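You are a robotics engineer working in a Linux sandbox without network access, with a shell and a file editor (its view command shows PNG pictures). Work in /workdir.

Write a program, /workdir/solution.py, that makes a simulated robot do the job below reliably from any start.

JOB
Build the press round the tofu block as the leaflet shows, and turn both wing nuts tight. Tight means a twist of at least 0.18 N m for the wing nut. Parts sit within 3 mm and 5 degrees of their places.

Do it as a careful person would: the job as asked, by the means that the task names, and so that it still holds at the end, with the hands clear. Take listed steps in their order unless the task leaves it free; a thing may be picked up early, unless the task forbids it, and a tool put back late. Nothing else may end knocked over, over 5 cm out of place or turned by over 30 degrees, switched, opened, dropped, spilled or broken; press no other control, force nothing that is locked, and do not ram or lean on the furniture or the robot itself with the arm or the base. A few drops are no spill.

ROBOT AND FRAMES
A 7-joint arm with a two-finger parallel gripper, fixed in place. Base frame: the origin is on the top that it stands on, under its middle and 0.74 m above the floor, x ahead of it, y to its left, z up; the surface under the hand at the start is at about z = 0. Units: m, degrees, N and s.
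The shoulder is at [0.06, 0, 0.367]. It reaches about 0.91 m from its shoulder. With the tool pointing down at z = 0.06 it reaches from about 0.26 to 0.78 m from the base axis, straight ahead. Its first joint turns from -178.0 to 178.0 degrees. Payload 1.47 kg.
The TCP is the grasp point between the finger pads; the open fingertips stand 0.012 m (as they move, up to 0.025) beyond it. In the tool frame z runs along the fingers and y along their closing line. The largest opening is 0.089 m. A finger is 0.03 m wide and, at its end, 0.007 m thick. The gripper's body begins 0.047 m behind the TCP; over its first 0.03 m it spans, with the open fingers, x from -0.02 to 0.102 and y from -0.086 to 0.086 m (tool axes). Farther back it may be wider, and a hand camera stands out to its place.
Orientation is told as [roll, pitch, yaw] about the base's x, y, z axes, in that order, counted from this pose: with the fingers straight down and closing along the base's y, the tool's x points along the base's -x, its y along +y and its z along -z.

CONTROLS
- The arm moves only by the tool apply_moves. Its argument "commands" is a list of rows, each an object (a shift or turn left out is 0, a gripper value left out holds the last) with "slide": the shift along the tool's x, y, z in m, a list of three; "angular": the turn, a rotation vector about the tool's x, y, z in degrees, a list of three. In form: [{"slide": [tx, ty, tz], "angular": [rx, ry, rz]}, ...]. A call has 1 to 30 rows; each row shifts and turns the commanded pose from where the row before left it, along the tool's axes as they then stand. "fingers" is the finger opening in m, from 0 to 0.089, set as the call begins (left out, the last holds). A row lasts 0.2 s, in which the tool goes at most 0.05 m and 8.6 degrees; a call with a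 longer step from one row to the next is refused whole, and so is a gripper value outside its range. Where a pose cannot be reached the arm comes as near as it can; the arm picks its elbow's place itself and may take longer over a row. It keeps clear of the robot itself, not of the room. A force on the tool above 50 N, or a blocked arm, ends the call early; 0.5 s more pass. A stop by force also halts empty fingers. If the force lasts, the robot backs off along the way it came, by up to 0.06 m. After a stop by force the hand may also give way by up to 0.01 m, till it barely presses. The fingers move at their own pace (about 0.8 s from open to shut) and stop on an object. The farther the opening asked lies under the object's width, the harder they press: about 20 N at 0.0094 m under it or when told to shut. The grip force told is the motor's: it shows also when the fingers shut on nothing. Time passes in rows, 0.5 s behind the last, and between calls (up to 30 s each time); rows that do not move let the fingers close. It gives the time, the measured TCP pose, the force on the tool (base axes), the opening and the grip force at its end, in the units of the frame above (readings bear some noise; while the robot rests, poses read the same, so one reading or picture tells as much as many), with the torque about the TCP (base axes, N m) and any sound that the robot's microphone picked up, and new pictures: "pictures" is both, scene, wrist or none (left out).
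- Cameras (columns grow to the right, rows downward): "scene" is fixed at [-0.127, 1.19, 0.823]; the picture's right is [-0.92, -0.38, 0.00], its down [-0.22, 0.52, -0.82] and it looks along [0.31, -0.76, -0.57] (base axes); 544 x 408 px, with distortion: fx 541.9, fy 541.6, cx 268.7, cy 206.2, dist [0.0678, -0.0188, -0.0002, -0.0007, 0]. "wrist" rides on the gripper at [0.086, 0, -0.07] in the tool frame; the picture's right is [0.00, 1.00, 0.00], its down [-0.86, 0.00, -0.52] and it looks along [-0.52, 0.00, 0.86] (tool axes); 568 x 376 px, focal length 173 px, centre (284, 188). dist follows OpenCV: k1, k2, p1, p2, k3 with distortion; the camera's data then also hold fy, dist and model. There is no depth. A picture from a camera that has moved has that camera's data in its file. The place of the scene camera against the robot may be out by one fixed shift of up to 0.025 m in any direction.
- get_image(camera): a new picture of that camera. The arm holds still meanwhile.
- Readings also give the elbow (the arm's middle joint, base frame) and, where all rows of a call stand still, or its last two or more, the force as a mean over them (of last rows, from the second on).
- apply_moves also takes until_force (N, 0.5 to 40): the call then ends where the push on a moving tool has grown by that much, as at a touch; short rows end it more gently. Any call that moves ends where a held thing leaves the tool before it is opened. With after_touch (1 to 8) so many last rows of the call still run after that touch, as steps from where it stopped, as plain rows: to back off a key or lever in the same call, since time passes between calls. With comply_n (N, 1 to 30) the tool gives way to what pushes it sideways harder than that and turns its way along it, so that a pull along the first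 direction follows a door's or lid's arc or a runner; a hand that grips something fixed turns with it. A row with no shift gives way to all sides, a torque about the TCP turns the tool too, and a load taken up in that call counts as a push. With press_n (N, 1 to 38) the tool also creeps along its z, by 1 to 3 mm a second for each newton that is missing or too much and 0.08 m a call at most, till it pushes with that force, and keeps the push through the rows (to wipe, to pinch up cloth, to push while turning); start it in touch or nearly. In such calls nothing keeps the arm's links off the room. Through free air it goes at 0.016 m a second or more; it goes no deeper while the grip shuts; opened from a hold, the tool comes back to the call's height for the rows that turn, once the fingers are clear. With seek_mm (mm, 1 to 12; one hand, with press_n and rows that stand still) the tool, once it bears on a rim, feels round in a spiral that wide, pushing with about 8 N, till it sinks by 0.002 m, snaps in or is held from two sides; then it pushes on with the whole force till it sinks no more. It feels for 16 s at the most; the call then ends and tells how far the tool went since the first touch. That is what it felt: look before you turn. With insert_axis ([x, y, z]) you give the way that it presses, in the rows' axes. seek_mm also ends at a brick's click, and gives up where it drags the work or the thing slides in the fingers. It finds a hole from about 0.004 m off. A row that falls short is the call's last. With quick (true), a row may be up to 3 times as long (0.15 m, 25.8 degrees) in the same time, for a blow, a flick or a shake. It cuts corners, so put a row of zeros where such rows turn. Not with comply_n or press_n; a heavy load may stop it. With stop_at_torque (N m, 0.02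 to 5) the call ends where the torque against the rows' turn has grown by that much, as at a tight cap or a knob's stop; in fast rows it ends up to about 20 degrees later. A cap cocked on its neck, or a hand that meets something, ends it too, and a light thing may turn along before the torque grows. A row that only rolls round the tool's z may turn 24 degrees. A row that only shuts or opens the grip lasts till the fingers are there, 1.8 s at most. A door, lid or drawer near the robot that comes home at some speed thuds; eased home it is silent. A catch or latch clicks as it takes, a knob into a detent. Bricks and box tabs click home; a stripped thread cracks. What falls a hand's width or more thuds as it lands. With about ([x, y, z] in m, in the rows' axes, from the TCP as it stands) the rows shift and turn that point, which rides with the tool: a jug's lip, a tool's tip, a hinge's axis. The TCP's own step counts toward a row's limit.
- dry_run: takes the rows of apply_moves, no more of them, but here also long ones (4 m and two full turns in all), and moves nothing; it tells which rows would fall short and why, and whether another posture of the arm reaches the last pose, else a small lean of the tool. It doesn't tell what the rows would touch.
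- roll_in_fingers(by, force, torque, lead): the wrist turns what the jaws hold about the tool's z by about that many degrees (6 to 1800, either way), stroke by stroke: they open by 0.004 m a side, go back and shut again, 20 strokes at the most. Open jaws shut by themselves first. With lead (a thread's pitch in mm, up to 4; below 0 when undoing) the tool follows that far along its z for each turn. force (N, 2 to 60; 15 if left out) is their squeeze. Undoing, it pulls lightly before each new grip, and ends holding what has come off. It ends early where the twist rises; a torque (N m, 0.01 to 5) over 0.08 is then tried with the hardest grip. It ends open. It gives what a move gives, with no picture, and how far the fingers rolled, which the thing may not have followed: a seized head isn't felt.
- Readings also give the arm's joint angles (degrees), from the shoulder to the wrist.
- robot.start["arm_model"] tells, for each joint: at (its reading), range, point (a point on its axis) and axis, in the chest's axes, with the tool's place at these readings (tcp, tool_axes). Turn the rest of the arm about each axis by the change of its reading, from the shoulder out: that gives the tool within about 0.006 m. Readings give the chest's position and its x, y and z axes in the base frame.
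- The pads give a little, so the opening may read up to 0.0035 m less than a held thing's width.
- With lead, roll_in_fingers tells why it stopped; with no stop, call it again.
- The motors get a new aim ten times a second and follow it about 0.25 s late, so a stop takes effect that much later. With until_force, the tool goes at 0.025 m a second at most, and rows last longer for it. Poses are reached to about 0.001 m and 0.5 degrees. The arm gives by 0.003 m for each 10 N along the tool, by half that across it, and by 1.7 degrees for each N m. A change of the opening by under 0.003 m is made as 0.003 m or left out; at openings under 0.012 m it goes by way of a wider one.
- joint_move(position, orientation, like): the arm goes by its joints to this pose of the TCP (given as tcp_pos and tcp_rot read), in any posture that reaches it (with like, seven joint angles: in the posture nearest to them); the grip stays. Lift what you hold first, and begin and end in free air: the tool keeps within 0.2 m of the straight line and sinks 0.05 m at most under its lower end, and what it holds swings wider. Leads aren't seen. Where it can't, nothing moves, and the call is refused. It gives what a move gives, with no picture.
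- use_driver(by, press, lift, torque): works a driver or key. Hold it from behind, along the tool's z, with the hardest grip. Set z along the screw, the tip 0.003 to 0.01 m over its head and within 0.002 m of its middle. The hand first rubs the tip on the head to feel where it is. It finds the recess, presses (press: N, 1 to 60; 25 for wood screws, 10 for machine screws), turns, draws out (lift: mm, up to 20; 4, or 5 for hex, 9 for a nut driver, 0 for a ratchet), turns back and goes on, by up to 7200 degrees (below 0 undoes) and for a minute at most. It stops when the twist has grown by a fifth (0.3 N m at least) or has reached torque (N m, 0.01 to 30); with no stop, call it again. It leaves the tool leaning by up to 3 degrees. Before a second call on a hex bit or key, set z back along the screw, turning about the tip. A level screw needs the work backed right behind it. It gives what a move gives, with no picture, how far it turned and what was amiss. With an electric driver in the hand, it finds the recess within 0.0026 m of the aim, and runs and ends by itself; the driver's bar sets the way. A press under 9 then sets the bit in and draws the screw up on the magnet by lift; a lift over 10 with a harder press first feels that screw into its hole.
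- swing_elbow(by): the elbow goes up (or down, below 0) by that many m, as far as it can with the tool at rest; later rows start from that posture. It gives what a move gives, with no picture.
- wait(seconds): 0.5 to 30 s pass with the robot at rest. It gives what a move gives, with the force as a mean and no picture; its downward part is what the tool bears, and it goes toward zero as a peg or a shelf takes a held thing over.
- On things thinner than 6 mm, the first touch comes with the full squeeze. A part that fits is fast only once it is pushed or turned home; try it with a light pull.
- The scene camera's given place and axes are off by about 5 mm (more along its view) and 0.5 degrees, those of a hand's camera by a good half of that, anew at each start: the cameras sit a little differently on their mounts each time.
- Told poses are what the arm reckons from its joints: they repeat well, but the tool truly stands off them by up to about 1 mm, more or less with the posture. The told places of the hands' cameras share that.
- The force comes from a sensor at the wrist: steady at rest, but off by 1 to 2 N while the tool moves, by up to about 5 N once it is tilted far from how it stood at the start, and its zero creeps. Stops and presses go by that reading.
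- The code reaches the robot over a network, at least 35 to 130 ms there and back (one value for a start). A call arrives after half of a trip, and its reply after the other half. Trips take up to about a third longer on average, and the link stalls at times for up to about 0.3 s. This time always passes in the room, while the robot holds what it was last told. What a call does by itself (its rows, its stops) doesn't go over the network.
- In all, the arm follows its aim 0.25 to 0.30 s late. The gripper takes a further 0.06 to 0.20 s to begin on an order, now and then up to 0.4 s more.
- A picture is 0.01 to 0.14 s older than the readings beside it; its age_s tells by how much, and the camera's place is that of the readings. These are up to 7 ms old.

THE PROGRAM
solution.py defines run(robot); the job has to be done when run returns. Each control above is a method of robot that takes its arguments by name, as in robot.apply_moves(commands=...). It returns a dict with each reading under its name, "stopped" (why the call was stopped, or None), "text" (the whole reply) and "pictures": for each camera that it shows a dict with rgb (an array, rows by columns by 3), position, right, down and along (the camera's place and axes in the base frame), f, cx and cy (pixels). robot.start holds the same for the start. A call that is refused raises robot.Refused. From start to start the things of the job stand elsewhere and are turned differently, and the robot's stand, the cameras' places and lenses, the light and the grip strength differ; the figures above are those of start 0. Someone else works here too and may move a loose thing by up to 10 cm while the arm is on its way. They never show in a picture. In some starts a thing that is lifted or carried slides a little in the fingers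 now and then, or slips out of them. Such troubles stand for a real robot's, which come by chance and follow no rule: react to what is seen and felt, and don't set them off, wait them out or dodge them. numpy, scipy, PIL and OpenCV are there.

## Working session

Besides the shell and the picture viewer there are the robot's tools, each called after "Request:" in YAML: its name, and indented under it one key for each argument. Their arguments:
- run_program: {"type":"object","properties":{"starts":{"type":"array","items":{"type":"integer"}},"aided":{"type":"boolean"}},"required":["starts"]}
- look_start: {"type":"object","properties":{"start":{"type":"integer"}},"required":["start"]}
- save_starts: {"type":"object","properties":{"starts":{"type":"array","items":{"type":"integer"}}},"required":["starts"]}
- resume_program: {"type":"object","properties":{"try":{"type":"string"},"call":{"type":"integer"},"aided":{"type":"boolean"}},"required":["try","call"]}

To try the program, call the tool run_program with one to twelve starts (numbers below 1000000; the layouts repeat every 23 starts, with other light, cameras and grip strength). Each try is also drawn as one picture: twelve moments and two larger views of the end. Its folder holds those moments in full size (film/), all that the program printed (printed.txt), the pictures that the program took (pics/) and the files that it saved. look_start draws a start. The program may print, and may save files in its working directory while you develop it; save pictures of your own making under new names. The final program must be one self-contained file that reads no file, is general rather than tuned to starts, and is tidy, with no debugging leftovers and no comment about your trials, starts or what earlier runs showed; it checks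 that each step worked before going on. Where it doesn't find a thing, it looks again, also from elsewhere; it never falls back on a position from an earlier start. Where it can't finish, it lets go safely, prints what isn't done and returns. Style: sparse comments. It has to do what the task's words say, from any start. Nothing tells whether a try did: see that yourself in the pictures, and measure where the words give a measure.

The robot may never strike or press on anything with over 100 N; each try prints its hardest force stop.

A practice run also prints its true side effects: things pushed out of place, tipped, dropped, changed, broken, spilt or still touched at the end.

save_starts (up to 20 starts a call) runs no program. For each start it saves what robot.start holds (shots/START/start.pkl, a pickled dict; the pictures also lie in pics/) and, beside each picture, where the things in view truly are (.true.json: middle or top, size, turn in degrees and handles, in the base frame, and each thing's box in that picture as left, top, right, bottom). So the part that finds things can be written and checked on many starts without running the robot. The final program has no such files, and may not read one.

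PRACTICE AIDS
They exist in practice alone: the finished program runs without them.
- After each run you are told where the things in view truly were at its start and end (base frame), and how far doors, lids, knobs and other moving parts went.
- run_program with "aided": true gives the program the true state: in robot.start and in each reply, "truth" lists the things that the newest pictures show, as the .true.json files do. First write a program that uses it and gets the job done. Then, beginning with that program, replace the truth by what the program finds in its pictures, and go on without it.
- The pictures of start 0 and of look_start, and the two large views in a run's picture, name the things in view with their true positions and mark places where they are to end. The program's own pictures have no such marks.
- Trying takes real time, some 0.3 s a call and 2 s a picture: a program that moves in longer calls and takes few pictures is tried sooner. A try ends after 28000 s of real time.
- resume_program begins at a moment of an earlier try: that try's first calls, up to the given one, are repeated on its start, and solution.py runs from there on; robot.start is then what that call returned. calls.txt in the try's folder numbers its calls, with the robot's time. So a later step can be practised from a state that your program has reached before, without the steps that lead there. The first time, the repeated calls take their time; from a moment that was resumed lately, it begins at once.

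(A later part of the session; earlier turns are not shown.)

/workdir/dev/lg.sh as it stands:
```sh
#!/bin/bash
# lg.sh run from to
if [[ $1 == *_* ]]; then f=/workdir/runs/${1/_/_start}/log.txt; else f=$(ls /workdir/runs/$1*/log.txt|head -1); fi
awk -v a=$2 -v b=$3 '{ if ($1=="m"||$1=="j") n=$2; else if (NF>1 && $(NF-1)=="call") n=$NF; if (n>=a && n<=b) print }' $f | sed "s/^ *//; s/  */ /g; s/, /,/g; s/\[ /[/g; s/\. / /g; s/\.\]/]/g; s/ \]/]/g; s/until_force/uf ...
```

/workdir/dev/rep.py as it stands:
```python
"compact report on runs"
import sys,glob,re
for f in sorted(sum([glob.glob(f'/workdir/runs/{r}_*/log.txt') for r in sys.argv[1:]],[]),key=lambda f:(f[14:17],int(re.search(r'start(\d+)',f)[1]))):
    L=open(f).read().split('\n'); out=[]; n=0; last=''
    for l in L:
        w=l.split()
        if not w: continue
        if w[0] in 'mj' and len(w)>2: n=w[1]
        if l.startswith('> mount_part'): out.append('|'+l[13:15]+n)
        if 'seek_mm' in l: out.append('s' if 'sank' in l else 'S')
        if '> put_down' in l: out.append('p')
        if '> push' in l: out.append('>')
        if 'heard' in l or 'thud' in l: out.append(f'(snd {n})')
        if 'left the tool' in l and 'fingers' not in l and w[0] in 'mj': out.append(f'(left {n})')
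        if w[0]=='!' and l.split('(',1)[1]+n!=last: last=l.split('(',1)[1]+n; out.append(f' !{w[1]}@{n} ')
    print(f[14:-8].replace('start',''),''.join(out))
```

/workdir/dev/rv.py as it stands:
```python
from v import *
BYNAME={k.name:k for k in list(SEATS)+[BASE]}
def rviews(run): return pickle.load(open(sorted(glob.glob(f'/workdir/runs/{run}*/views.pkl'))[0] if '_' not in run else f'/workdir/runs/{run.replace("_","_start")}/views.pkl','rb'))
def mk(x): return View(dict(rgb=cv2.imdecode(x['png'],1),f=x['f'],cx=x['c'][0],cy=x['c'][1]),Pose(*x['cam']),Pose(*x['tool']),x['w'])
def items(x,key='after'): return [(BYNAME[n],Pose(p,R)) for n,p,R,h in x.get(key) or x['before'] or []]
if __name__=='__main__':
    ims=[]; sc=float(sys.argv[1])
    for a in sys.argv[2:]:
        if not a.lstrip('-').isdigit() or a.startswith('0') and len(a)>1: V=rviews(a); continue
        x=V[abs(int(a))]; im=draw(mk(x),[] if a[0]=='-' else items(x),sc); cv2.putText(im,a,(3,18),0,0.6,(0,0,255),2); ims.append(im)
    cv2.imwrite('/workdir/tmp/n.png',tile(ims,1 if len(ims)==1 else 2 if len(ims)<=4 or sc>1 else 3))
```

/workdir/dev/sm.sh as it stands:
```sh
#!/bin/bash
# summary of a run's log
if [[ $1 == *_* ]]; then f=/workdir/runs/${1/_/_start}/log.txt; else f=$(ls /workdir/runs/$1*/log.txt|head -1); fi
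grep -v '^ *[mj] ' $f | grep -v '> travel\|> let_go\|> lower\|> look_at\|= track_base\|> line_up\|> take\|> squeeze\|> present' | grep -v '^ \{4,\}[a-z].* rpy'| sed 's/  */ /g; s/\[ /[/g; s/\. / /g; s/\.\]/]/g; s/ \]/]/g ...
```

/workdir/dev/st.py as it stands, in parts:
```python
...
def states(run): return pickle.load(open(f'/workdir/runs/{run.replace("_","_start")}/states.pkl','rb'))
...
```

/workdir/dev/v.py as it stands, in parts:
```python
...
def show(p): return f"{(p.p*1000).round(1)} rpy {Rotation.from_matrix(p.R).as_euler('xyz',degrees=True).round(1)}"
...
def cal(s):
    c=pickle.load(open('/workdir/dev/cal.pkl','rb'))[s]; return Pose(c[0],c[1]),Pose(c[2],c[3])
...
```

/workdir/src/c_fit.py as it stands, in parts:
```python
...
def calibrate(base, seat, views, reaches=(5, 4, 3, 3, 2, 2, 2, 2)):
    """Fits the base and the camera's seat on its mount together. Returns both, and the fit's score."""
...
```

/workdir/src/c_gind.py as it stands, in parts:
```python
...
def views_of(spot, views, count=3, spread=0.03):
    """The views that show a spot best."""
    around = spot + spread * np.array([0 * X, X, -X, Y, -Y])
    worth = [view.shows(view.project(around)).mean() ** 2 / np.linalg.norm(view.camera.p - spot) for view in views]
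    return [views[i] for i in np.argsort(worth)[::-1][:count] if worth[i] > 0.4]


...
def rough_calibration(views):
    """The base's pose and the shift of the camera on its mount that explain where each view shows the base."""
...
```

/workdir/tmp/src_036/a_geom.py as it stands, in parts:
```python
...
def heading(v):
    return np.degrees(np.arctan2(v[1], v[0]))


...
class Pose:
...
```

Request:
run_program:
  starts: [12,16,8,0,3,5]
  aided: true

```text
start 12: the program ran to its end; ended at 1186 s after 593 calls; force stops 0; side effects: none; picture: runs/038_start12/film.png
truly, at the start (base frame, m): tofu press base middle [0.302, 0.333, 0.07], turned -89.0 degrees; tofu block middle [0.208, 0.104, 0.028], turned -89.0 degrees; long mould side middle [0.198, 0.62, 0.041], turned -90.0 degrees; short mould side middle [0.348, 0.62, 0.037], turned -90.0 degrees; black collar middle [0.273, 0.112, 0.016], turned -173.0 degrees; long mould side middle [0.273, 0.62, 0.041], turned -90.0 degrees; short mould side middle [0.423, 0.62, 0.037], turned -90.0 degrees; black collar middle [0.456, 0.06, 0.016], turned 22.0 degrees; press lid middle [0.235, -0.077, 0.03], turned 34.0 degrees; press bar middle [0.404, 0.031, 0.018], turned -89.0 degrees; wing nut middle [0.461, -0.063, 0.019], turned 126.0 degrees; wing nut middle [0.362, -0.139, 0.009], turned 105.0 degrees; green board middle [0.313, 0.64, 0.011], turned -90.0 degrees; tofu press leaflet middle [0.59, 0.388, 0.133], turned -90.0 degrees
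truly, at the end (base frame, m): tofu press base middle [0.299, 0.334, 0.07], turned -90.0 degrees; long mould side middle [0.264, 0.334, 0.051], turned -90.0 degrees; short mould side middle [0.3, 0.387, 0.055], turned -180.0 degrees; black collar middle [0.299, 0.236, 0.126], turned 98.0 degrees; long mould side middle [0.336, 0.334, 0.051], turned -90.0 degrees; short mould side middle [0.3, 0.282, 0.055], turned 0.0 degrees; black collar middle [0.3, 0.432, 0.126], turned 112.0 degrees; press lid middle [0.3, 0.334, 0.084], turned 90.0 degrees; press bar middle [0.299, 0.334, 0.112], turned 90.0 degrees; wing nut middle [0.3, 0.432, 0.143], turned -83.0 degrees; wing nut middle [0.299, 0.236, 0.143], turned 66.0 degrees; teal board middle [0.304, 0.03, 0.005], turned -89.0 degrees; tofu press leaflet middle [0.59, 0.388, 0.133], turned -90.0 degrees
Trying again: the wing nut isn't where it was.
Trying again: the wing nut isn't in the fingers.
The press is built and both wing nuts are tight.
cpu 177 pics 102 clock 1186.2

start 16: the program ran to its end; ended at 1261 s after 642 calls; force stops 0; side effects: none; picture: runs/038_start16/film.png
truly, at the start (base frame, m): tofu press base middle [0.297, 0.288, 0.07], turned -88.0 degrees; tofu block middle [0.251, 0.02, 0.028], turned 42.0 degrees; long mould side middle [0.198, 0.57, 0.041], turned -90.0 degrees; short mould side middle [0.348, 0.57, 0.037], turned -90.0 degrees; black collar middle [0.318, 0.103, 0.016], turned -60.0 degrees; long mould side middle [0.273, 0.57, 0.041], turned -90.0 degrees; short mould side middle [0.423, 0.57, 0.037], turned -90.0 degrees; black collar middle [0.343, -0.025, 0.016], turned -121.0 degrees; press lid middle [0.237, -0.107, 0.03], turned 100.0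 degrees; press bar middle [0.413, -0.03, 0.018], turned -90.0 degrees; wing nut middle [0.31, -0.091, 0.019], turned 27.0 degrees; wing nut middle [0.272, -0.212, 0.008], turned -10.0 degrees; teal board middle [0.313, -0.03, 0.005], turned -90.0 degrees; tofu press leaflet middle [0.588, 0.28, 0.133], turned -90.0 degrees
truly, at the end (base frame, m): tofu press base middle [0.294, 0.286, 0.07], turned -89.0 degrees; long mould side middle [0.258, 0.286, 0.051], turned -89.0 degrees; short mould side middle [0.294, 0.339, 0.055], turned 1.0 degrees; black collar middle [0.293, 0.384, 0.126], turned -21.0 degrees; long mould side middle [0.33, 0.287, 0.051], turned -89.0 degrees; short mould side middle [0.295, 0.235, 0.055], turned 1.0 degrees; black collar middle [0.295, 0.188, 0.126], turned 157.0 degrees; press lid middle [0.294, 0.286, 0.084], turned 91.0 degrees; press bar middle [0.293, 0.287, 0.112], turned 91.0 degrees; wing nut middle [0.293, 0.384, 0.143], turned 98.0 degrees; wing nut middle [0.296, 0.188, 0.143], turned 38.0 degrees; teal board middle [0.313, -0.03, 0.005], turned -90.0 degrees; tofu press leaflet middle [0.59, 0.28, 0.133], turned -90.0 degrees; green board middle [0.313, 0.59, 0.011], turned -90.0 degrees
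The press is built and both wing nuts are tight.
cpu 159 pics 108 clock 1260.9

start 8: the program ran to its end; ended at 1561 s after 708 calls; force stops 0; side effects: none; picture: runs/038_start8/film.png
truly, at the start (base frame, m): tofu press base middle [0.351, 0.279, 0.07], turned -91.0 degrees; tofu block middle [0.214, 0.039, 0.028], turned -89.0 degrees; long mould side middle [0.198, 0.561, 0.041], turned -90.0 degrees; short mould side middle [0.348, 0.561, 0.037], turned -90.0 degrees; black collar middle [0.277, 0.085, 0.016], turned -13.0 degrees; long mould side middle [0.273, 0.561, 0.041], turned -90.0 degrees; short mould side middle [0.423, 0.562, 0.037], turned -90.0 degrees; black collar middle [0.359, 0.031, 0.016], turned -16.0 degrees; press lid middle [0.255, -0.209, 0.028], turned -51.0 degrees; press bar middle [0.411, -0.033, 0.018], turned -89.0 degrees; wing nut middle [0.462, -0.078, 0.019], turned -127.0 degrees; wing nut middle [0.309, -0.076, 0.019], turned 120.0 degrees; tofu press leaflet middle [0.597, 0.278, 0.133], turned -91.0 degrees; green board middle [0.313, 0.581, 0.011], turned -90.0 degrees
truly, at the end (base frame, m): tofu press base middle [0.35, 0.28, 0.07], turned -92.0 degrees; long mould side middle [0.314, 0.281, 0.051], turned -92.0 degrees; short mould side middle [0.351, 0.331, 0.055], turned 178.0 degrees; black collar middle [0.353, 0.377, 0.126], turned -130.0 degrees; long mould side middle [0.386, 0.278, 0.051], turned -92.0 degrees; short mould side middle [0.348, 0.228, 0.055], turned -2.0 degrees; black collar middle [0.347, 0.182, 0.126], turned 94.0 degrees; press lid middle [0.35, 0.279, 0.084], turned 89.0 degrees; press bar middle [0.35, 0.279, 0.112], turned -91.0 degrees; wing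 nut middle [0.347, 0.182, 0.143], turned -24.0 degrees; wing nut middle [0.353, 0.378, 0.143], turned 7.0 degrees; teal board middle [0.311, -0.034, 0.005], turned -89.0 degrees; tofu press leaflet middle [0.597, 0.278, 0.133], turned -91.0 degrees
Trying again: the collar isn't in the fingers.
Trying again: the arm stopped on its way (the held thing left the tool; the commanded pose is now the measured one).
Trying again: the arm stopped on its way (the held thing left the tool; the commanded pose is now the measured one).
The press is built and both wing nuts are tight.
cpu 347 pics 136 clock 1560.8

start 0: the program ran to its end; ended at 1453 s after 738 calls; force stops 0; side effects: none; picture: runs/038_start0/film.png
truly, at the start (base frame, m): tofu press base middle [0.254, 0.185, 0.07], turned 84.0 degrees; tofu block middle [0.218, -0.055, 0.028], turned -90.0 degrees; long mould side middle [0.192, 0.482, 0.041], turned -87.0 degrees; short mould side middle [0.342, 0.49, 0.037], turned -87.0 degrees; black collar middle [0.384, -0.044, 0.016], turned 7.0 degrees; long mould side middle [0.267, 0.486, 0.041], turned -87.0 degrees; short mould side middle [0.417, 0.493, 0.037], turned -87.0 degrees; black collar middle [0.277, -0.143, 0.016], turned -113.0 degrees; press lid middle [0.218, -0.2, 0.03], turned -90.0 degrees; press bar middle [0.484, -0.184, 0.015], turned 96.0 degrees; wing nut middle [0.278, -0.285, 0.019], turned -115.0 degrees; wing nut middle [0.303, -0.21, 0.019], turned 61.0 degrees; green board middle [0.306, 0.508, 0.011], turned -87.0 degrees; tofu press leaflet middle [0.592, 0.196, 0.133], turned -90.0 degrees
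truly, at the end (base frame, m): tofu press base middle [0.254, 0.186, 0.07], turned 84.0 degrees; long mould side middle [0.218, 0.189, 0.051], turned 84.0 degrees; short mould side middle [0.26, 0.238, 0.055], turned 175.0 degrees; black collar middle [0.264, 0.283, 0.126], turned -59.0 degrees; long mould side middle [0.29, 0.182, 0.051], turned -96.0 degrees; short mould side middle [0.249, 0.134, 0.055], turned -5.0 degrees; black collar middle [0.245, 0.089, 0.126], turned -29.0 degrees; press lid middle [0.255, 0.187, 0.084], turned 85.0 degrees; press bar middle [0.255, 0.186, 0.112], turned -96.0 degrees; wing nut middle [0.263, 0.283, 0.143], turned -103.0 degrees; wing nut middle [0.244, 0.088, 0.143], turned -149.0 degrees; teal board middle [0.313, -0.13, 0.005], turned -90.0 degrees; tofu press leaflet middle [0.592, 0.196, 0.133], turned -90.0 degrees
Trying again: the arm stopped on its way (the held thing left the tool; the commanded pose is now the measured one).
Trying again: the wing nut isn't in the fingers.
The press is built and both wing nuts are tight.
cpu 225 pics 125 clock 1452.5

start 3: the program ran to its end; ended at 717 s after 222 calls; force stops 0; side effects: none; picture: runs/038_start3/film.png
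truly, at the start (base frame, m): tofu press base middle [0.294, 0.321, 0.07], turned -93.0 degrees; tofu block middle [0.241, 0.132, 0.028], turned -156.0 degrees; long mould side middle [0.192, 0.624, 0.041], turned -92.0 degrees; short mould side middle [0.342, 0.62, 0.037], turned -92.0 degrees; black collar middle [0.342, 0.113, 0.016], turned -54.0 degrees; long mould side middle [0.267, 0.622, 0.041], turned -92.0 degrees; short mould side middle [0.417, 0.617, 0.037], turned -92.0 degrees; black collar middle [0.291, -0.034, 0.016], turned -22.0 degrees; press lid middle [0.223, -0.02, 0.03], turned -92.0 degrees; press bar middle [0.484, -0.022, 0.016], turned 105.0 degrees; wing nut middle [0.38, -0.045, 0.019], turned -45.0 degrees; wing nut middle [0.342, -0.16, 0.009], turned -170.0 degrees
truly, at the end (base frame, m): tofu press base middle [0.294, 0.321, 0.07], turned -93.0 degrees; tofu block middle [0.295, 0.322, 0.046], turned 89.0 degrees; long mould side middle [0.258, 0.323, 0.051], turned -93.0 degrees; short mould side middle [0.342, 0.62, 0.037], turned -92.0 degrees; black collar middle [0.342, 0.113, 0.016], turned -54.0 degrees; long mould side middle [0.297, 0.633, 0.022], turned -91.0 degrees; short mould side middle [0.417, 0.617, 0.037], turned -92.0 degrees; black collar middle [0.291, -0.034, 0.016], turned -22.0 degrees; press lid middle [0.223, -0.02, 0.03], turned -92.0 degrees; press bar middle [0.484, -0.021, 0.016], turned 105.0 degrees; wing nut middle [0.378, -0.043, 0.019], turned -45.0 degrees; wing nut middle [0.342, -0.16, 0.009], turned -170.0 degrees; green board middle [0.308, 0.641, 0.011], turned -92.0 degrees; tofu press leaflet middle [0.588, 0.33, 0.133], turned -90.0 degrees
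Trying again: the long side isn't in the fingers.
Trying again: the long side can't be gripped where it lies.
Trying again: the long side can't be gripped where it lies.
Trying again: the long side can't be gripped where it lies.
Trying again: the long side can't be gripped where it lies.
Trying again: the long side can't be gripped where it lies.
Trying again: the long side can't be gripped where it lies.
Trying again: the long side can't be gripped where it lies.
Trying again: the long side can't be gripped where it lies.
Trying again: the long side can't be gripped where it lies.
Trying again: the long side can't be gripped where it lies.
Trying again: the long side can't be gripped where it lies.
Trying again: the long side can't be gripped where it lies.
Trying again: the long side can't be gripped where it lies.
Trying again: the long side can't be gripped where it lies.
Trying again: the long side can't be gripped where it lies.
Trying again: the long side can't be gripped where it lies.
Stopped: the long side couldn't be fitted. Not done: long side, short side, short side, lid, bar, collar, collar, wing nut, wing nut.
cpu 415 pics 72 clock 716.7

start 5: the program ran to its end; ended at 1681 s after 500 calls; force stops 0; side effects: none; picture: runs/038_start5/film.png
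truly, at the start (base frame, m): tofu press base middle [0.286, -0.319, 0.07], turned 178.0 degrees; tofu block middle [-0.014, -0.252, 0.028], turned -8.0 degrees; long mould side middle [0.57, -0.198, 0.041], turned -180.0 degrees; short mould side middle [0.57, -0.348, 0.037], turned -180.0 degrees; black collar middle [0.066, -0.277, 0.016], turned -152.0 degrees; long mould side middle [0.57, -0.273, 0.041], turned -180.0 degrees; short mould side middle [0.57, -0.423, 0.037], turned -180.0 degrees; black collar middle [-0.156, -0.313, 0.016], turned -9.0 degrees; press lid middle [-0.18, -0.239, 0.03], turned 26.0 degrees; press bar middle [0.019, -0.391, 0.018], turned 166.0 degrees; wing nut middle [-0.088, -0.489, 0.011], turned 179.0 degrees; wing nut middle [-0.199, -0.351, 0.009], turned 3.0 degrees; tofu press leaflet middle [0.288, -0.586, 0.133], turned -180.0 degrees; green board middle [0.59, -0.313, 0.011], turned -180.0 degrees
truly, at the end (base frame, m): tofu press base middle [0.286, -0.319, 0.07], turned 178.0 degrees; long mould side middle [0.288, -0.283, 0.051], turned 177.0 degrees; short mould side middle [0.234, -0.316, 0.055], turned -93.0 degrees; black collar middle [0.066, -0.277, 0.016], turned -152.0 degrees; long mould side middle [0.284, -0.355, 0.051], turned 177.0 degrees; short mould side middle [0.338, -0.321, 0.055], turned 87.0 degrees; black collar middle [-0.156, -0.313, 0.016], turned -9.0 degrees; press lid middle [0.287, -0.317, 0.084], turned -3.0 degrees; press bar middle [0.286, -0.175, 0.008], turned 160.0 degrees; wing nut middle [-0.088, -0.489, 0.011], turned 179.0 degrees; wing nut middle [-0.199, -0.351, 0.009], turned 3.0 degrees; teal board middle [-0.03, -0.313, 0.005], turned -180.0 degrees; tofu press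 leaflet middle [0.288, -0.586, 0.133], turned -180.0 degrees
Trying again: the bar doesn't sit right.
Trying again: the bar can't be gripped where it lies.
Trying again: the bar can't be gripped where it lies.
Trying again: the bar can't be gripped where it lies.
Trying again: the bar can't be gripped where it lies.
Trying again: the bar isn't where it was.
Trying again: the bar isn't where it was.
Trying again: the bar isn't in the fingers.
Trying again: the fingers didn't get down to the bar.
Trying again: the bar isn't where it was.
Trying again: the bar can't be gripped where it lies.
Trying again: the bar isn't where it was.
Trying again: the bar isn't in the fingers.
Trying again: the bar isn't where it was.
Trying again: the bar isn't in the fingers.
Stopped: the bar couldn't be fitted. Not done: bar, collar, collar, wing nut, wing nut.
cpu 1213 pics 137 clock 1680.7
```

```bash
cd /workdir; python3 dev/rep.py 038; dev/sm.sh 038_3 | grep -v "> find\|> approach\|> reach_for" | sed -n 22,40p;  dev/sm.sh 038_5 | sed -n '/mount_part bar/,$p' | grep -v "> find\|> approach\|> reach_for\|! attempt\|look_round\|> recover" | head -60
```

```text
038_0 |to38|lo75|lo100|sh146|sh174|li199|ba225|co255|co279|wi305p(left 326)>p(snd 387)(left 387) !travel@387 p|wi525>(left 554)p(snd 558) !inspect_grip@560 pp
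038_3 |to38|lo72(left 85) !inspect_grip@86 |lo120 !approach@124  !approach@133  !approach@139  !approach@144  !approach@149  !approach@154  !approach@162  !approach@168  !approach@173  !approach@178  !approach@183  !approach@191  !approach@197  !approach@205  !approach@211  !approach@216  !mount_part@221 
038_5 |to38|lo70|lo96|sh131S|sh157|li186|ba212s !confirm@241  !approach@249  !approach@255  !approach@267  !approach@273 p !recognise@306  !recognise@325  !inspect_grip@351  !reach_for@374  !recognise@384  !approach@395  !recognise@417  !inspect_grip@440  !recognise@456  !inspect_grip@488  !mount_part@496 
038_8 |to38|lo73|lo99s|sh122|sh149s|li182|ba208|co232(left 247) !inspect_grip@249 (snd 287)(left 287) !travel@287 |co318s|wi356p(snd 374)(left 374) !travel@374 p|wi515>>p
038_12 |to38|lo83|lo107|sh131|sh158|li185|ba217|co243|co269|wi296p !recognise@326 |wi440> !inspect_grip@473 
038_16 |to38|lo69|lo93|sh119|sh146|li171|ba207s|co235s|co263S|wi299pp|wi469pp
 > recover long side [266.8 622.4 57.1] rpy [0 -0.1 -88.9] call 87
 > look_round [0.3234 0.3581 0.1217] call 90
 > look_round [0.2992 0.4712 0.0941] call 94
 > attempt long side [192.8 621 41.1] rpy [-0 -0 -90.3] call 98
 = recognise 0.8741 long side [193.1 624.1 41] rpy [0 -0 -90.3] TRUE d [1.1 0.1 -0] yaw -92.0 tilt 0 v29
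 = recognise 0.851 long side [193 624 41] rpy [0 -0 -90.3] TRUE d [1 -0 0] yaw -92.0 tilt 0 v30
 = inspect_grip 0.7979 vs grasp [-0.1 -0.8 -0.3] rpy [0.1 -0 1.3] TRUE d [0.4 -0.5 -0.6] yaw -90.0 tilt 0 v31
 = inspect_grip 0.8303 vs grasp [-0.1 -0.3 -0.3] rpy [0.1 -0 1.4] TRUE d [0.3 -0.8 0.1] yaw -92.0 tilt 0 v32
 = inspect_grip 0.7968 vs grasp [0.2 -0.6 -0.3] rpy [0.1 -0.1 1.4] TRUE d [-0.2 -0.7 -0.1] yaw -93.0 tilt 0 v33
 > insert [0 36 51] rpy [0 0 180] call 114
 = confirm 0.8905 [-0.4 35.6 50.7] rpy [0.3 -0.7 179.9] TRUE d [0.7 -0.6 -0.2] yaw -93.0 tilt 0 v34
> mount_part long side call 121
 > attempt long side [294.3 628.1 31.9] rpy [104.9 3.3 89.9] call 121
 = recognise 0.8075 long side [295.4 632.2 22.3] rpy [103.9 -0 90.2] TRUE d [-1.6 -0.8 0.3] yaw -91.0 tilt 104 v35
 ! approach Lost("the long side can't be gripped where it lies")
 ! attempt Lost("the long side can't be gripped where it lies")
 > recover long side [295.4 632.2 22.3] rpy [103.9 -0 90.2] call 125
 > look_round [0.2954 0.6322 0.0223] call 127
 > attempt long side [296 633.7 29] rpy [109.6 3.1 89.8] call 131
> mount_part bar call 213
 > attempt bar [-3.7 -384.9 18.1] rpy [0 0 166.3] call 213
 = recognise 0.7151 bar [-2.8 -385 18] rpy [-0 -0 166.2] TRUE d [-21.8 6 0] yaw 166.0 tilt 0 v55
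 = recognise 0.6461 bar [-3.1 -385.3 18.1] rpy [0 -0 166.3] TRUE d [-22.1 5.7 0.1] yaw 166.0 tilt 0 v56
 = inspect_grip 0.7037 vs grasp [6.8 0.2 -0.8] rpy [-0 -0.4 0.2] TRUE d [-28.8 6.8 -0.2] yaw 166.0 tilt 0 v57
 = inspect_grip 0.6584 vs grasp [6.3 0.1 -0.3] rpy [-0 -0.3 0.2] TRUE d [-28.9 1.3 -0.4] yaw 178.0 tilt 0 v58
 = inspect_grip 0.5919 vs grasp [2.4 -0.2 -0.4] rpy [0 0.5 0.3] TRUE d [-25.8 1.9 -0.3] yaw 178.0 tilt 0 v59
 > insert [0 0 112] rpy [0 0 0] call 230
 ! confirm Failed("the bar doesn't sit right")
 > attempt bar [416.3 -322 8] rpy [-0 0 177.4] call 247
 = recognise 0.3604 bar [415.6 -346 15] rpy [90 0 90.3] TRUE d [105.6 -27 -112] yaw 176.0 tilt 16 v65
 ! approach Lost("the bar can't be gripped where it lies")
 > attempt bar [263.8 -401.4 18] rpy [-0 -0 177] call 256
 ! approach Lost("the bar can't be gripped where it lies")
 > attempt bar [400.3 -294.2 50.1] rpy [-73.4 -6 1.9] call 261
 = recognise 0.4322 bar [426.2 -296.3 22.5] rpy [-73.4 1.5 91.2] TRUE d [99.2 -9.3 -74.5] yaw 180.0 tilt 90 v70
 = recognise 0.3566 bar [411.8 -300 8] rpy [0 0 90.3] TRUE d [84.8 -13 -89] yaw 180.0 tilt 90 v71
 ! approach Lost("the bar can't be gripped where it lies")
 > attempt bar [268.7 -402.5 8] rpy [-0 -0 176.7] call 274
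 ! approach Lost("the bar can't be gripped where it lies")
 > attempt bar [324.6 -280.6 88.6] rpy [-89.9 2.7 2] call 279
 = recognise 0.607 bar [334.3 -287.5 95.5] rpy [-88.3 -2.9 179.9] TRUE d [7.3 -0.5 -1.5] yaw 180.0 tilt 90 v76
 = recognise 0.5177 bar [337.8 -286.6 100.2] rpy [-89.3 -1.3 -179.6] TRUE d [10.8 0.4 3.2] yaw 180.0 tilt 90 v77
 = recognise 0.4982 bar [336.4 -286.6 98.3] rpy [89.8 -1.9 -179.7] TRUE d [9.4 0.4 1.3] yaw 180.0 tilt 90 v78
 = inspect_grip 0.8015 vs grasp [9.1 -0.8 -0.2] rpy [-0 0.3 -1.9] TRUE d [0.9 -0.3 1] yaw -180.0 tilt 90 v79
 > put_down call 293
 = inspect_grip 0.802 vs grasp [10.5 -1.3 -0.7] rpy [-0.1 0.4 -1.7] TRUE d [-0.5 0.5 0.6] yaw 164.0 tilt 156 v80
 > attempt bar [286.5 -168.4 8] rpy [0 0 165] call 302
 ! recognise Lost("the bar isn't where it was")
 ! approach Lost("the bar isn't where it was")
 > attempt bar [204 -334.2 97.7] rpy [-33.1 -8.4 -84.5] call 313
 = recognise 0.394 bar [212.8 -352.8 125.2] rpy [-29.6 -4.7 -87] TRUE d [-73.2 -177.8 117.2] yaw 160.0 tilt 180 v84
 = recognise 0.3014 bar [182.4 -362.3 77.9] rpy [-27.8 -14.4 -82.1] TRUE d [-103.6 -187.3 69.9] yaw 160.0 tilt 180 v85
 = recognise 0.3326 bar [148.8 -346.1 8] rpy [0 0 -89.4] TRUE d [-137.2 -171.1 -0] yaw 160.0 tilt 180 v86
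 ! recognise Lost("the bar isn't where it was")
 ! approach Lost("the bar isn't where it was")
 > attempt bar [-6.1 -473.6 30.5] rpy [70.4 14.3 -4.7] call 332
 = recognise 0.5537 bar [12.1 -477.2 22] rpy [78.9 4.6 -0.2] TRUE d [-273.9 -302.2 14] yaw 160.0 tilt 180 v90
 = recognise 0.3653 bar [-18.5 -478.6 27.1] rpy [86.2 -0.9 0.8] TRUE d [-304.5 -303.6 19.1] yaw 160.0 tilt 180 v91
 = recognise 0.3497 bar [-3.3 -480.2 19.9] rpy [89.4 -3.6 1.1] TRUE d [-289.3 -305.2 11.9] yaw 160.0 tilt 180 v92
 = recognise 0.3133 bar [-8.6 -480.7 14.9] rpy [90 -0 0.6] TRUE d [-294.6 -305.7 6.9] yaw 160.0 tilt 180 v93
 ! inspect_grip Lost("the bar isn't in the fingers")
 ! take Lost("the bar isn't in the fingers")
 > attempt bar [143 -371.4 17.7] rpy [-29.4 0.5 90.1] call 359
 = recognise 0.4327 bar [141.2 -371.2 22.6] rpy [-15 1 90.1] TRUE d [-144.8 -196.2 14.6] yaw 160.0 tilt 180 v97
 = recognise 0.3662 bar [144.5 -369.3 12.6] rpy [-13.7 -1.3 90.2] TRUE d [-141.5 -194.3 4.6] yaw 160.0 tilt 180 v98
 = recognise 0.3123 bar [145 -369.9 8] rpy [-0 0 90.3] TRUE d [-141 -194.9 0] yaw 160.0 tilt 180 v99
 = recognise 0.4152 bar [144.8 -365 9.6] rpy [-4.1 -3 90.8] TRUE d [-141.2 -190 1.6] yaw 160.0 tilt 180 v100
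 ! reach_for Failed("the fingers didn't get down to the bar")
 > attempt bar [54.7 -474.4 28.7] rpy [69.3 3.2 -0] call 380
 = recognise 0.3925 bar [85.4 -477.4 23.3] rpy [81.1 3.4 0.5] TRUE d [-200.6 -302.4 15.3] yaw 160.0 tilt 180 v103
 ! recognise Lost("the bar isn't where it was")
 ! approach Lost("the bar isn't where it was")
 > attempt bar [-29.2 -605.5 100.9] rpy [-36.2 -3.5 2.9] call 391
 = recognise 0.3183 bar [-28 -625.2 93.1] rpy [-65 -40.6 33.1] TRUE d [-314 -450.2 85.1] yaw 160.0 tilt 180 v107
 ! approach Lost("the bar can't be gripped where it lies")
 > attempt bar [604.5 -463.9 38] rpy [57.5 18.2 -10.7] call 415
 ! recognise Lost("the bar isn't where it was")
 ! approach Lost("the bar isn't where it was")
 > attempt bar [148.6 -363.2 8] rpy [0 0 90.3] call 429
```

```bash
cd /workdir/dev; python3 rv.py 1.0 038_5 13 14 55 56 57 59 80 81 82
```

```text
(no output)
```

View /workdir/tmp/n.png

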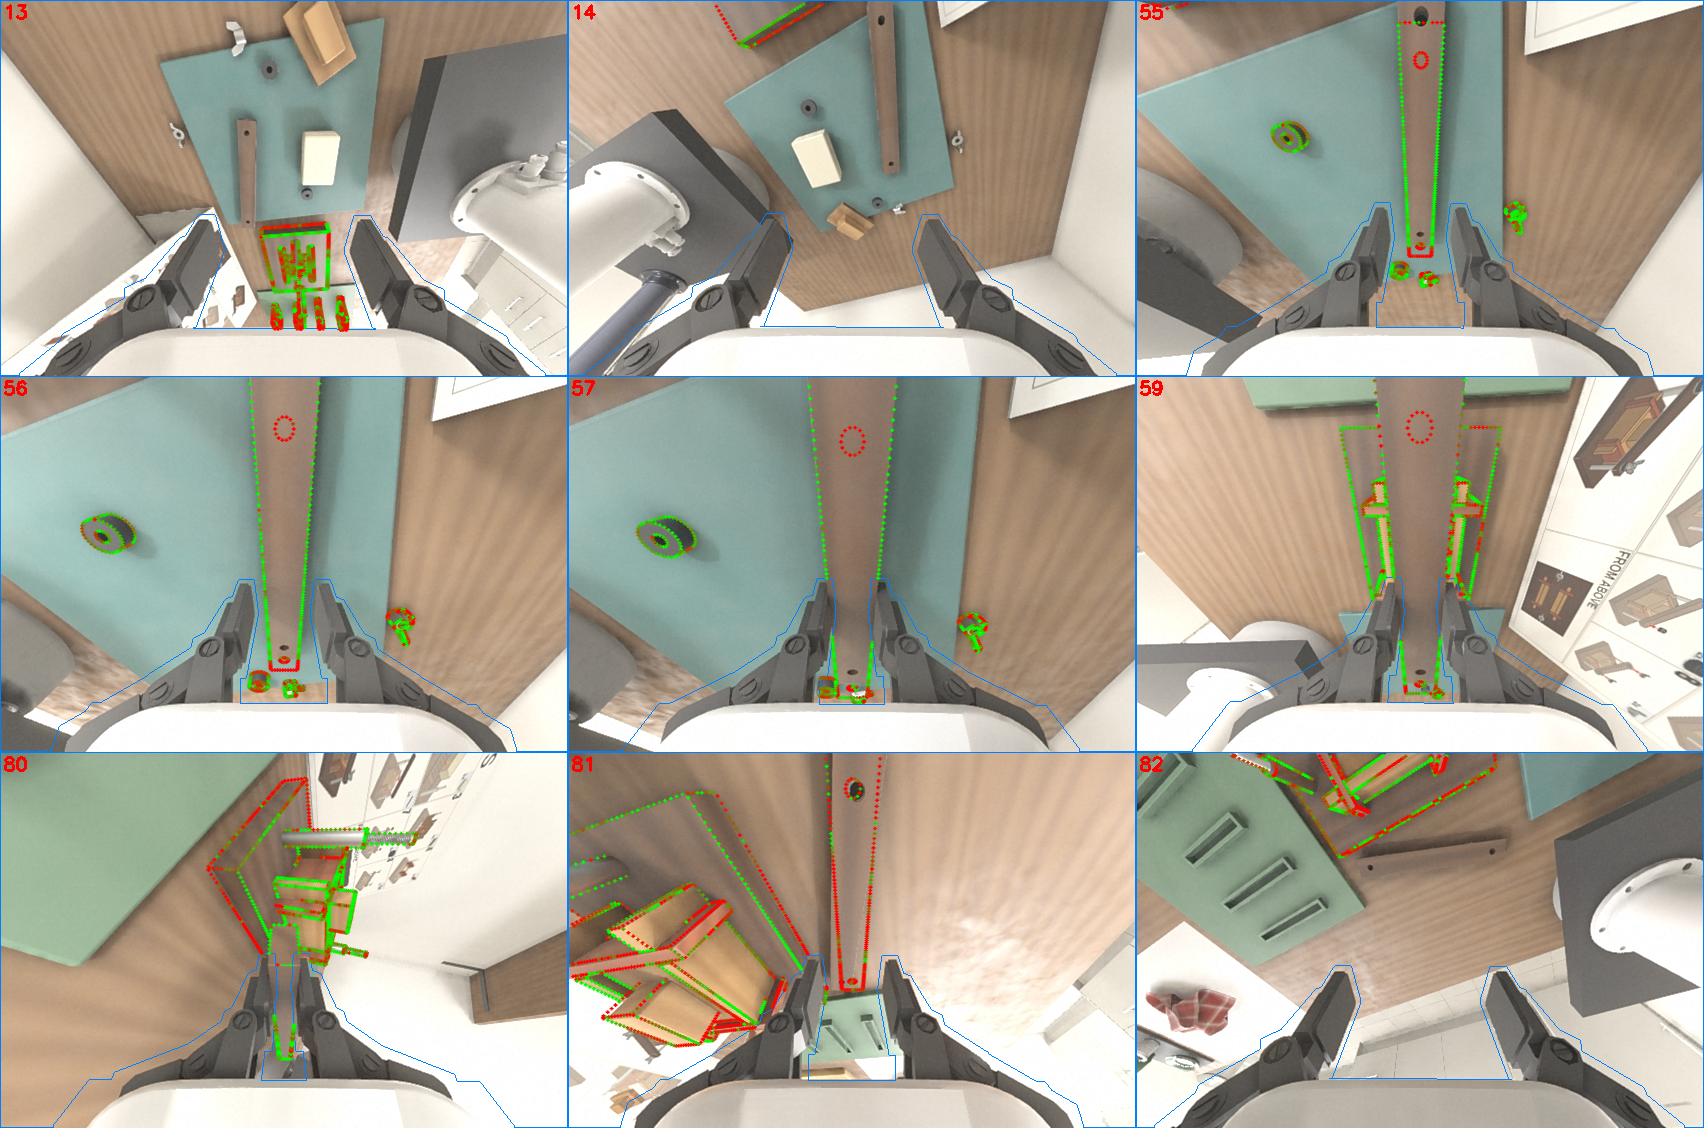

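```bash
cd /workdir/dev; ./lg.sh 038_3 79 88 200; python3 rv.py 1.4 038_3 -24 35 -36 -37
```

```text
> reach_for long side [267.8 621.6 41] rpy [0 -0 -90.2]  call 79
m 80 2 [-0.1 -0.2 6] {fingers: 0.022} [267.3 622.2 102.8] [-0.1,-0.2,-90.2] w 22.0 g 0.0 F [0.2,0.0,0.4] T [-0.01,0.02,-0.01] 
m 81 11 [0 0 20.1] {uf: 4} [267.5 621.6 83] [-0.1,-0.2,-90.2] w 22.0 g 0.0 F [0.0,0.0,0.5] T [0.0,0.0,-0.01] 
> take long side [267.8 621.6 41] rpy [0 -0 -90.2]  call 81
m 82 1 [0 0 0] {fingers: 0.0} [268 621.7 83.1] [0.0,-0.2,-90.7] w 10.1 g 27.5 F [1.5,-0.1,0.5] T [0.08,0.01,-0.27] 
m 83 5 [0 0 -16] {uf: 15} [267.6 622.3 98.8] [-0.1,-0.2,-90.2] w 10.1 g 28.0 F [0.0,-0.4,-0.1] T [0.06,-0.01,-0.01] 
= inspect_grip 0.7465 vs grasp [-0.3 -0.7 0.2] rpy [0.1 0.1 1.3] TRUE d [0.8 0.4 0.1] yaw -90.0 tilt 0 v23
> line_up [0 -36 51] rpy [0 0 180] call 84
> travel [331.7 320 172.7] rpy [-179.9 0.1 87.6] [331.7 320 92.7] rpy [-179.9 0.1 87.6] call 84
m 85 5 [0 0 -74] {} [267.7 621.1 171.1] [-0.1,-0.1,-90.3] w 0.0 g 21.2 F [0.0,-0.3,0.2] T [0.03,0.0,-0.01] stopped in row 5: the held thing left the tool; the commande
j 86 [332 320 173] [50 6 -0 139 0 36 -38] [-0 0 0 -0 -0 0 0] w 0.0 g 21.2 
! inspect_grip Lost("the long side isnt in the fingers")
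! line_up Lost("the long side isnt in the fingers")
! attempt Lost("the long side isnt in the fingers")
> recover long side [266.8 622.4 57.1] rpy [0 -0.1 -88.9] call 87
m 88 1 [0 0 0] {fingers: 0.022} [331.1 320.1 172.9] [-0.1,-0.3,-92.4] w 22.0 g 0.0 F [0.4,0.2,0.3] T [-0.03,0.07,-0.01] 
```

View /workdir/tmp/n.png

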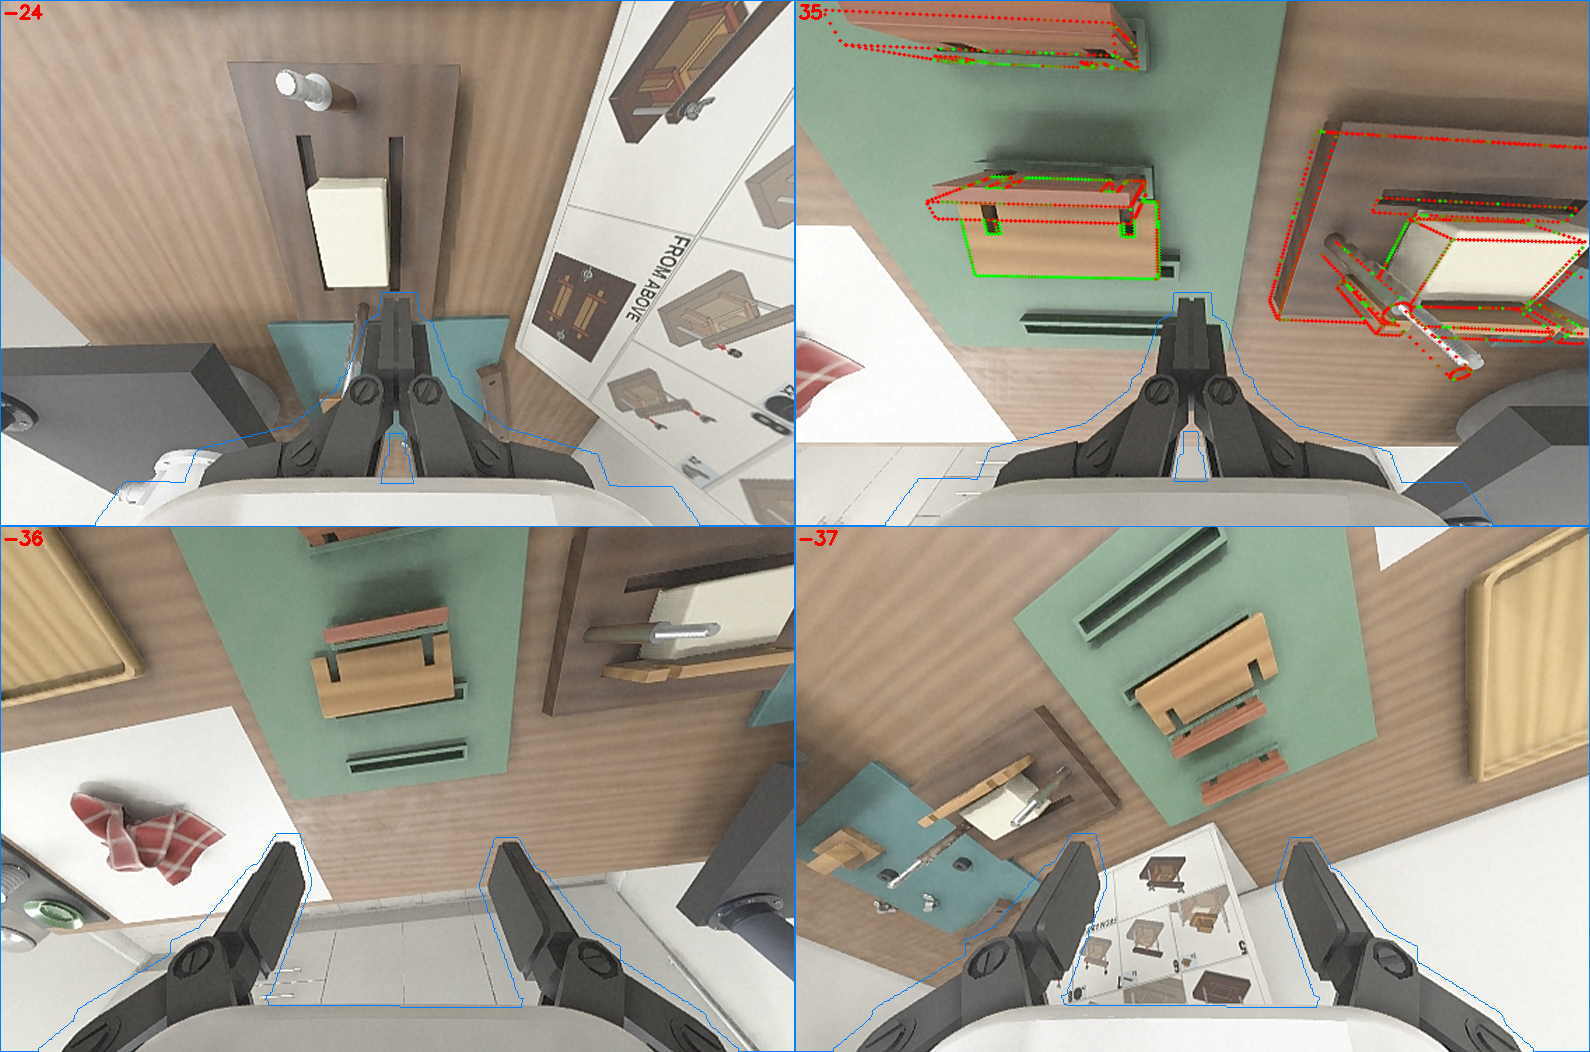

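```bash
cd /workdir/dev; cat > t38.py <<'E'
from st import *
from rv import *
for s in (12,16,8,0,3,5):
    S=states(f'038_{s}'); d=S[sorted(S)[0]]; print(s,show(Pose(*d['mount'])),'|',show(cal(s)[1]),'|',show(Pose(*d['base'])),show(cal(s)[0]))
E
python3 t38.py; ./lg.sh 038_3 120 125 200; python3 rv.py 1.0 038_3 10 21 22 29 34 36
```

```text
12 [ 1.7  0.9 -0.3] rpy [ 0.2 -0.2 -0.3] | [ 0.8  0.9 -0.5] rpy [ 0.2 -0.  -0.1] | [301.3 332.6  -0. ] rpy [ 0.  0. 91.] [301.2 332.7  -0. ] rpy [  0.   -0.  -89.1]
16 [ 1.3  0.  -1.3] rpy [ 0.4 -0.1 -0.1] | [ 0.8  0.  -1.4] rpy [ 0.4 -0.   0. ] | [296.2 289.1   0. ] rpy [-0.  -0.  91.8] [296.3 289.   -0. ] rpy [  0.   -0.  -88.4]
8 [1.2 3.3 5.2] rpy [-0.2  0.4 -0.5] | [1.9 3.4 5.3] rpy [-0.2  0.2 -0.1] | [351.3 279.8   0. ] rpy [-0.  -0.  89.3] [351.3 279.8  -0. ] rpy [  0.   -0.  -91.2]
0 [ 1.4  1.6 -3.1] rpy [-0.3  0.1 -0. ] | [ 1.8  1.7 -2.9] rpy [-0.2 -0.   0.2] | [255.2 185.2  -0. ] rpy [-0.  -0.  84.1] [255.3 185.3  -0. ] rpy [ 0.  -0.  83.9]
3 [-1.6 -3.2  1. ] rpy [ 0.   0.8 -1.2] | [ 0.6 -2.9  1.3] rpy [ 0.1  0.1 -0.1] | [294.2 320.6   0. ] rpy [ 0.   0.  88.6] [294.5 320.7   0. ] rpy [  0.   -0.  -92.8]
5 [0.9 0.4 0.7] rpy [-0.1 -0.2 -0.2] | [0.8 1.  1.1] rpy [ 0.1 -0.2 -0.1] | [ 286.3 -318.8   -0. ] rpy [ -0.    0.  178.2] [ 286.4 -318.9   -0. ] rpy [  0.   -0.  178.1]
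m 120 4 [0.1 0 -35] {} [258.8 323 127.5] [-0.1,0.0,-92.9] w 22.0 g 0.2 F [0.3,0.0,0.2] T [0.01,0.05,-0.03] 
= confirm 0.8905 [-0.4 35.6 50.7] rpy [0.3 -0.7 179.9] TRUE d [0.7 -0.6 -0.2] yaw -93.0 tilt 0 v34
> mount_part long side call 121
> find long side call 121
> attempt long side [294.3 628.1 31.9] rpy [104.9 3.3 89.9] call 121
> approach long side [294.3 628.1 31.9] rpy [104.9 3.3 89.9]  call 121
> travel [294.3 528.8 210] rpy [180 0 -0] [294.3 528.8 73.3] rpy [180 0 -0] [294.3 528.8 35.8] rpy [180 0 -0] call 121
m 122 6 [0.1 -0.2 -82.2] {} [257.8 323.1 210.3] [-0.1,0.0,-92.9] w 22.0 g 0.0 F [0.3,0.0,0.1] T [0.01,0.04,-0.02] 
j 123 [294 529 210] [66 28 -0 99 0 53 66] [-2 0 3 -0 -2 0 1] w 22.0 g 0.1 
m 124 4 [0 0 76.7] {fingers: 0.0} [294.6 529.6 133.3] [0.1,0.0,-179.9] w 0.0 g 21.4 F [0.3,-0.1,0.5] T [0.03,0.04,-0.01] 
= recognise 0.8075 long side [295.4 632.2 22.3] rpy [103.9 -0 90.2] TRUE d [-1.6 -0.8 0.3] yaw -91.0 tilt 104 v35
! approach Lost("the long side cant be gripped where it lies")
! attempt Lost("the long side cant be gripped where it lies")
> recover long side [295.4 632.2 22.3] rpy [103.9 -0 90.2] call 125
```

View /workdir/tmp/n.png

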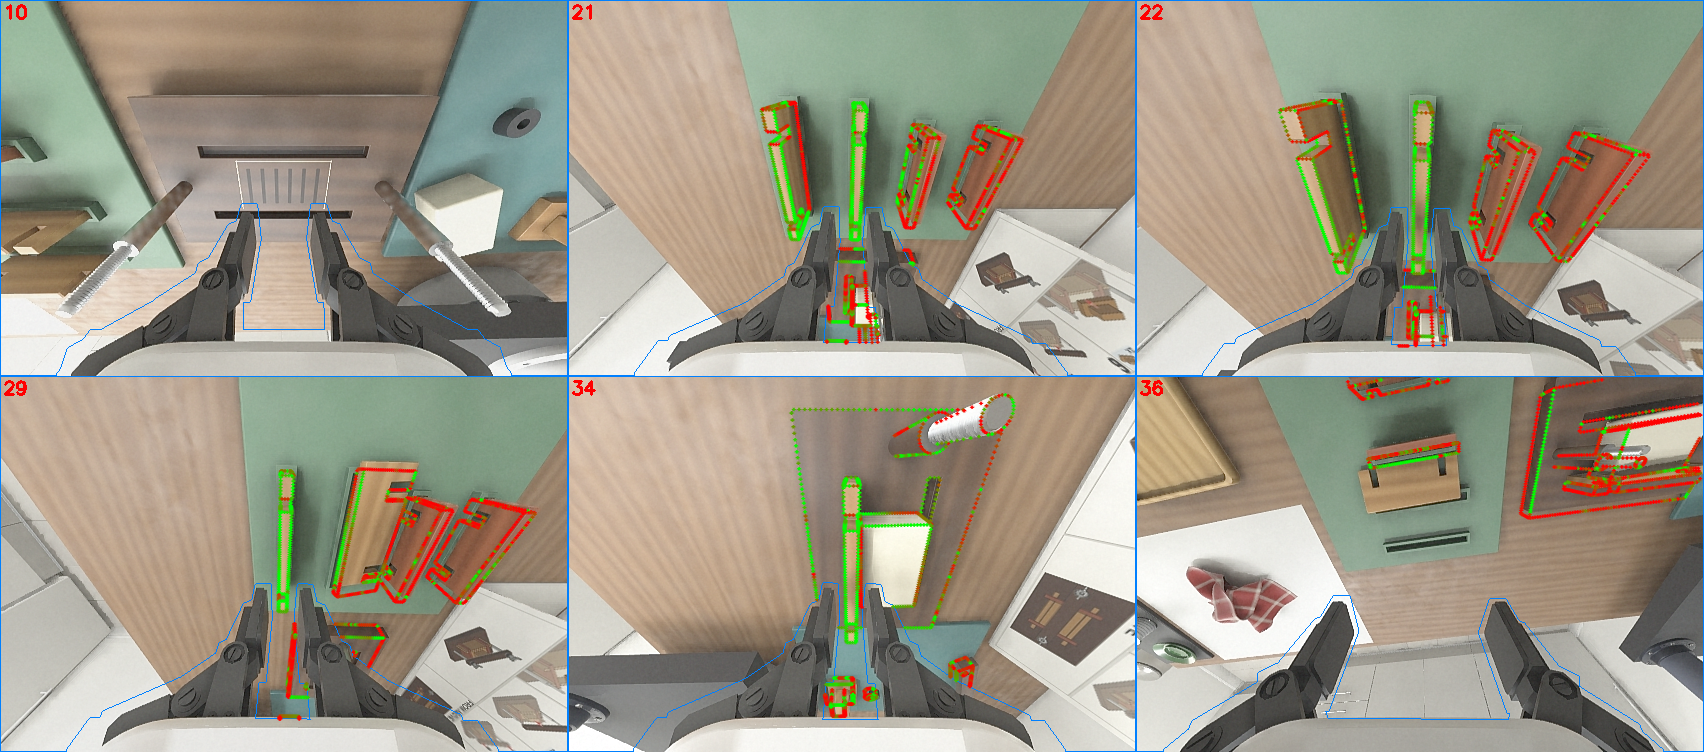

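```bash
cd /workdir/dev; cat > t38.py <<'E'
from st import *
from rv import *
for s in (12,16,8,0,3,5):
    V=[mk(x) for x in rviews(f'038_{s}')[:11]]; far=views_of(cal(s)[0].p,V[:7],3,0.1)
    b,m,sc=calibrate(*rough_calibration(V[7:10]),V[7:10]); y0=heading(b.x)
    b,m,sc=calibrate(*rough_calibration(V[7:10]),far+V[7:10])
    b,m,sc=calibrate(b,m,far+V[7:11])
    print(s,round(y0,1),show(m),'|',show(cal(s)[1]),'|',show(b),round(heading(cal(s)[0].x)%180,1),round(sc,2))
E
python3 t38.py
```

```text
12 90.9 [ 1.   0.5 -0.5] rpy [ 0.1 -0.1 -0.2] | [ 0.8  0.9 -0.5] rpy [ 0.2 -0.  -0.1] | [301.3 332.7   0. ] rpy [-0.  0. 91.] 90.9 0.75
16 91.6 [ 1.  -0.6 -1.5] rpy [ 0.2 -0.  -0.1] | [ 0.8  0.  -1.4] rpy [ 0.4 -0.   0. ] | [296.2 289.2   0.1] rpy [ 0.  -0.  91.7] 91.6 0.71
8 88.7 [1.5 3.4 5.3] rpy [-0.2  0.3 -0.2] | [1.9 3.4 5.3] rpy [-0.2  0.2 -0.1] | [351.2 279.8   0. ] rpy [ 0. -0. 89.] 88.8 0.71
0 84.3 [ 1.9  2.1 -3.1] rpy [-0.1 -0.   0. ] | [ 1.8  1.7 -2.9] rpy [-0.2 -0.   0.2] | [255.1 185.1  -0. ] rpy [-0.  -0.  84.1] 83.9 0.76
3 87.0 [ 0.3 -3.1  1.1] rpy [ 0.1  0.2 -0.1] | [ 0.6 -2.9  1.3] rpy [ 0.1  0.1 -0.1] | [294.3 320.7   0. ] rpy [ 0.   0.  87.3] 87.2 0.74
5 178.1 [1.6 0.9 0.9] rpy [ 0.  -0.4  0.1] | [0.8 1.  1.1] rpy [ 0.1 -0.2 -0.1] | [ 286.3 -318.8   -0. ] rpy [ -0.    0.  177.9] 178.1 0.76
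```

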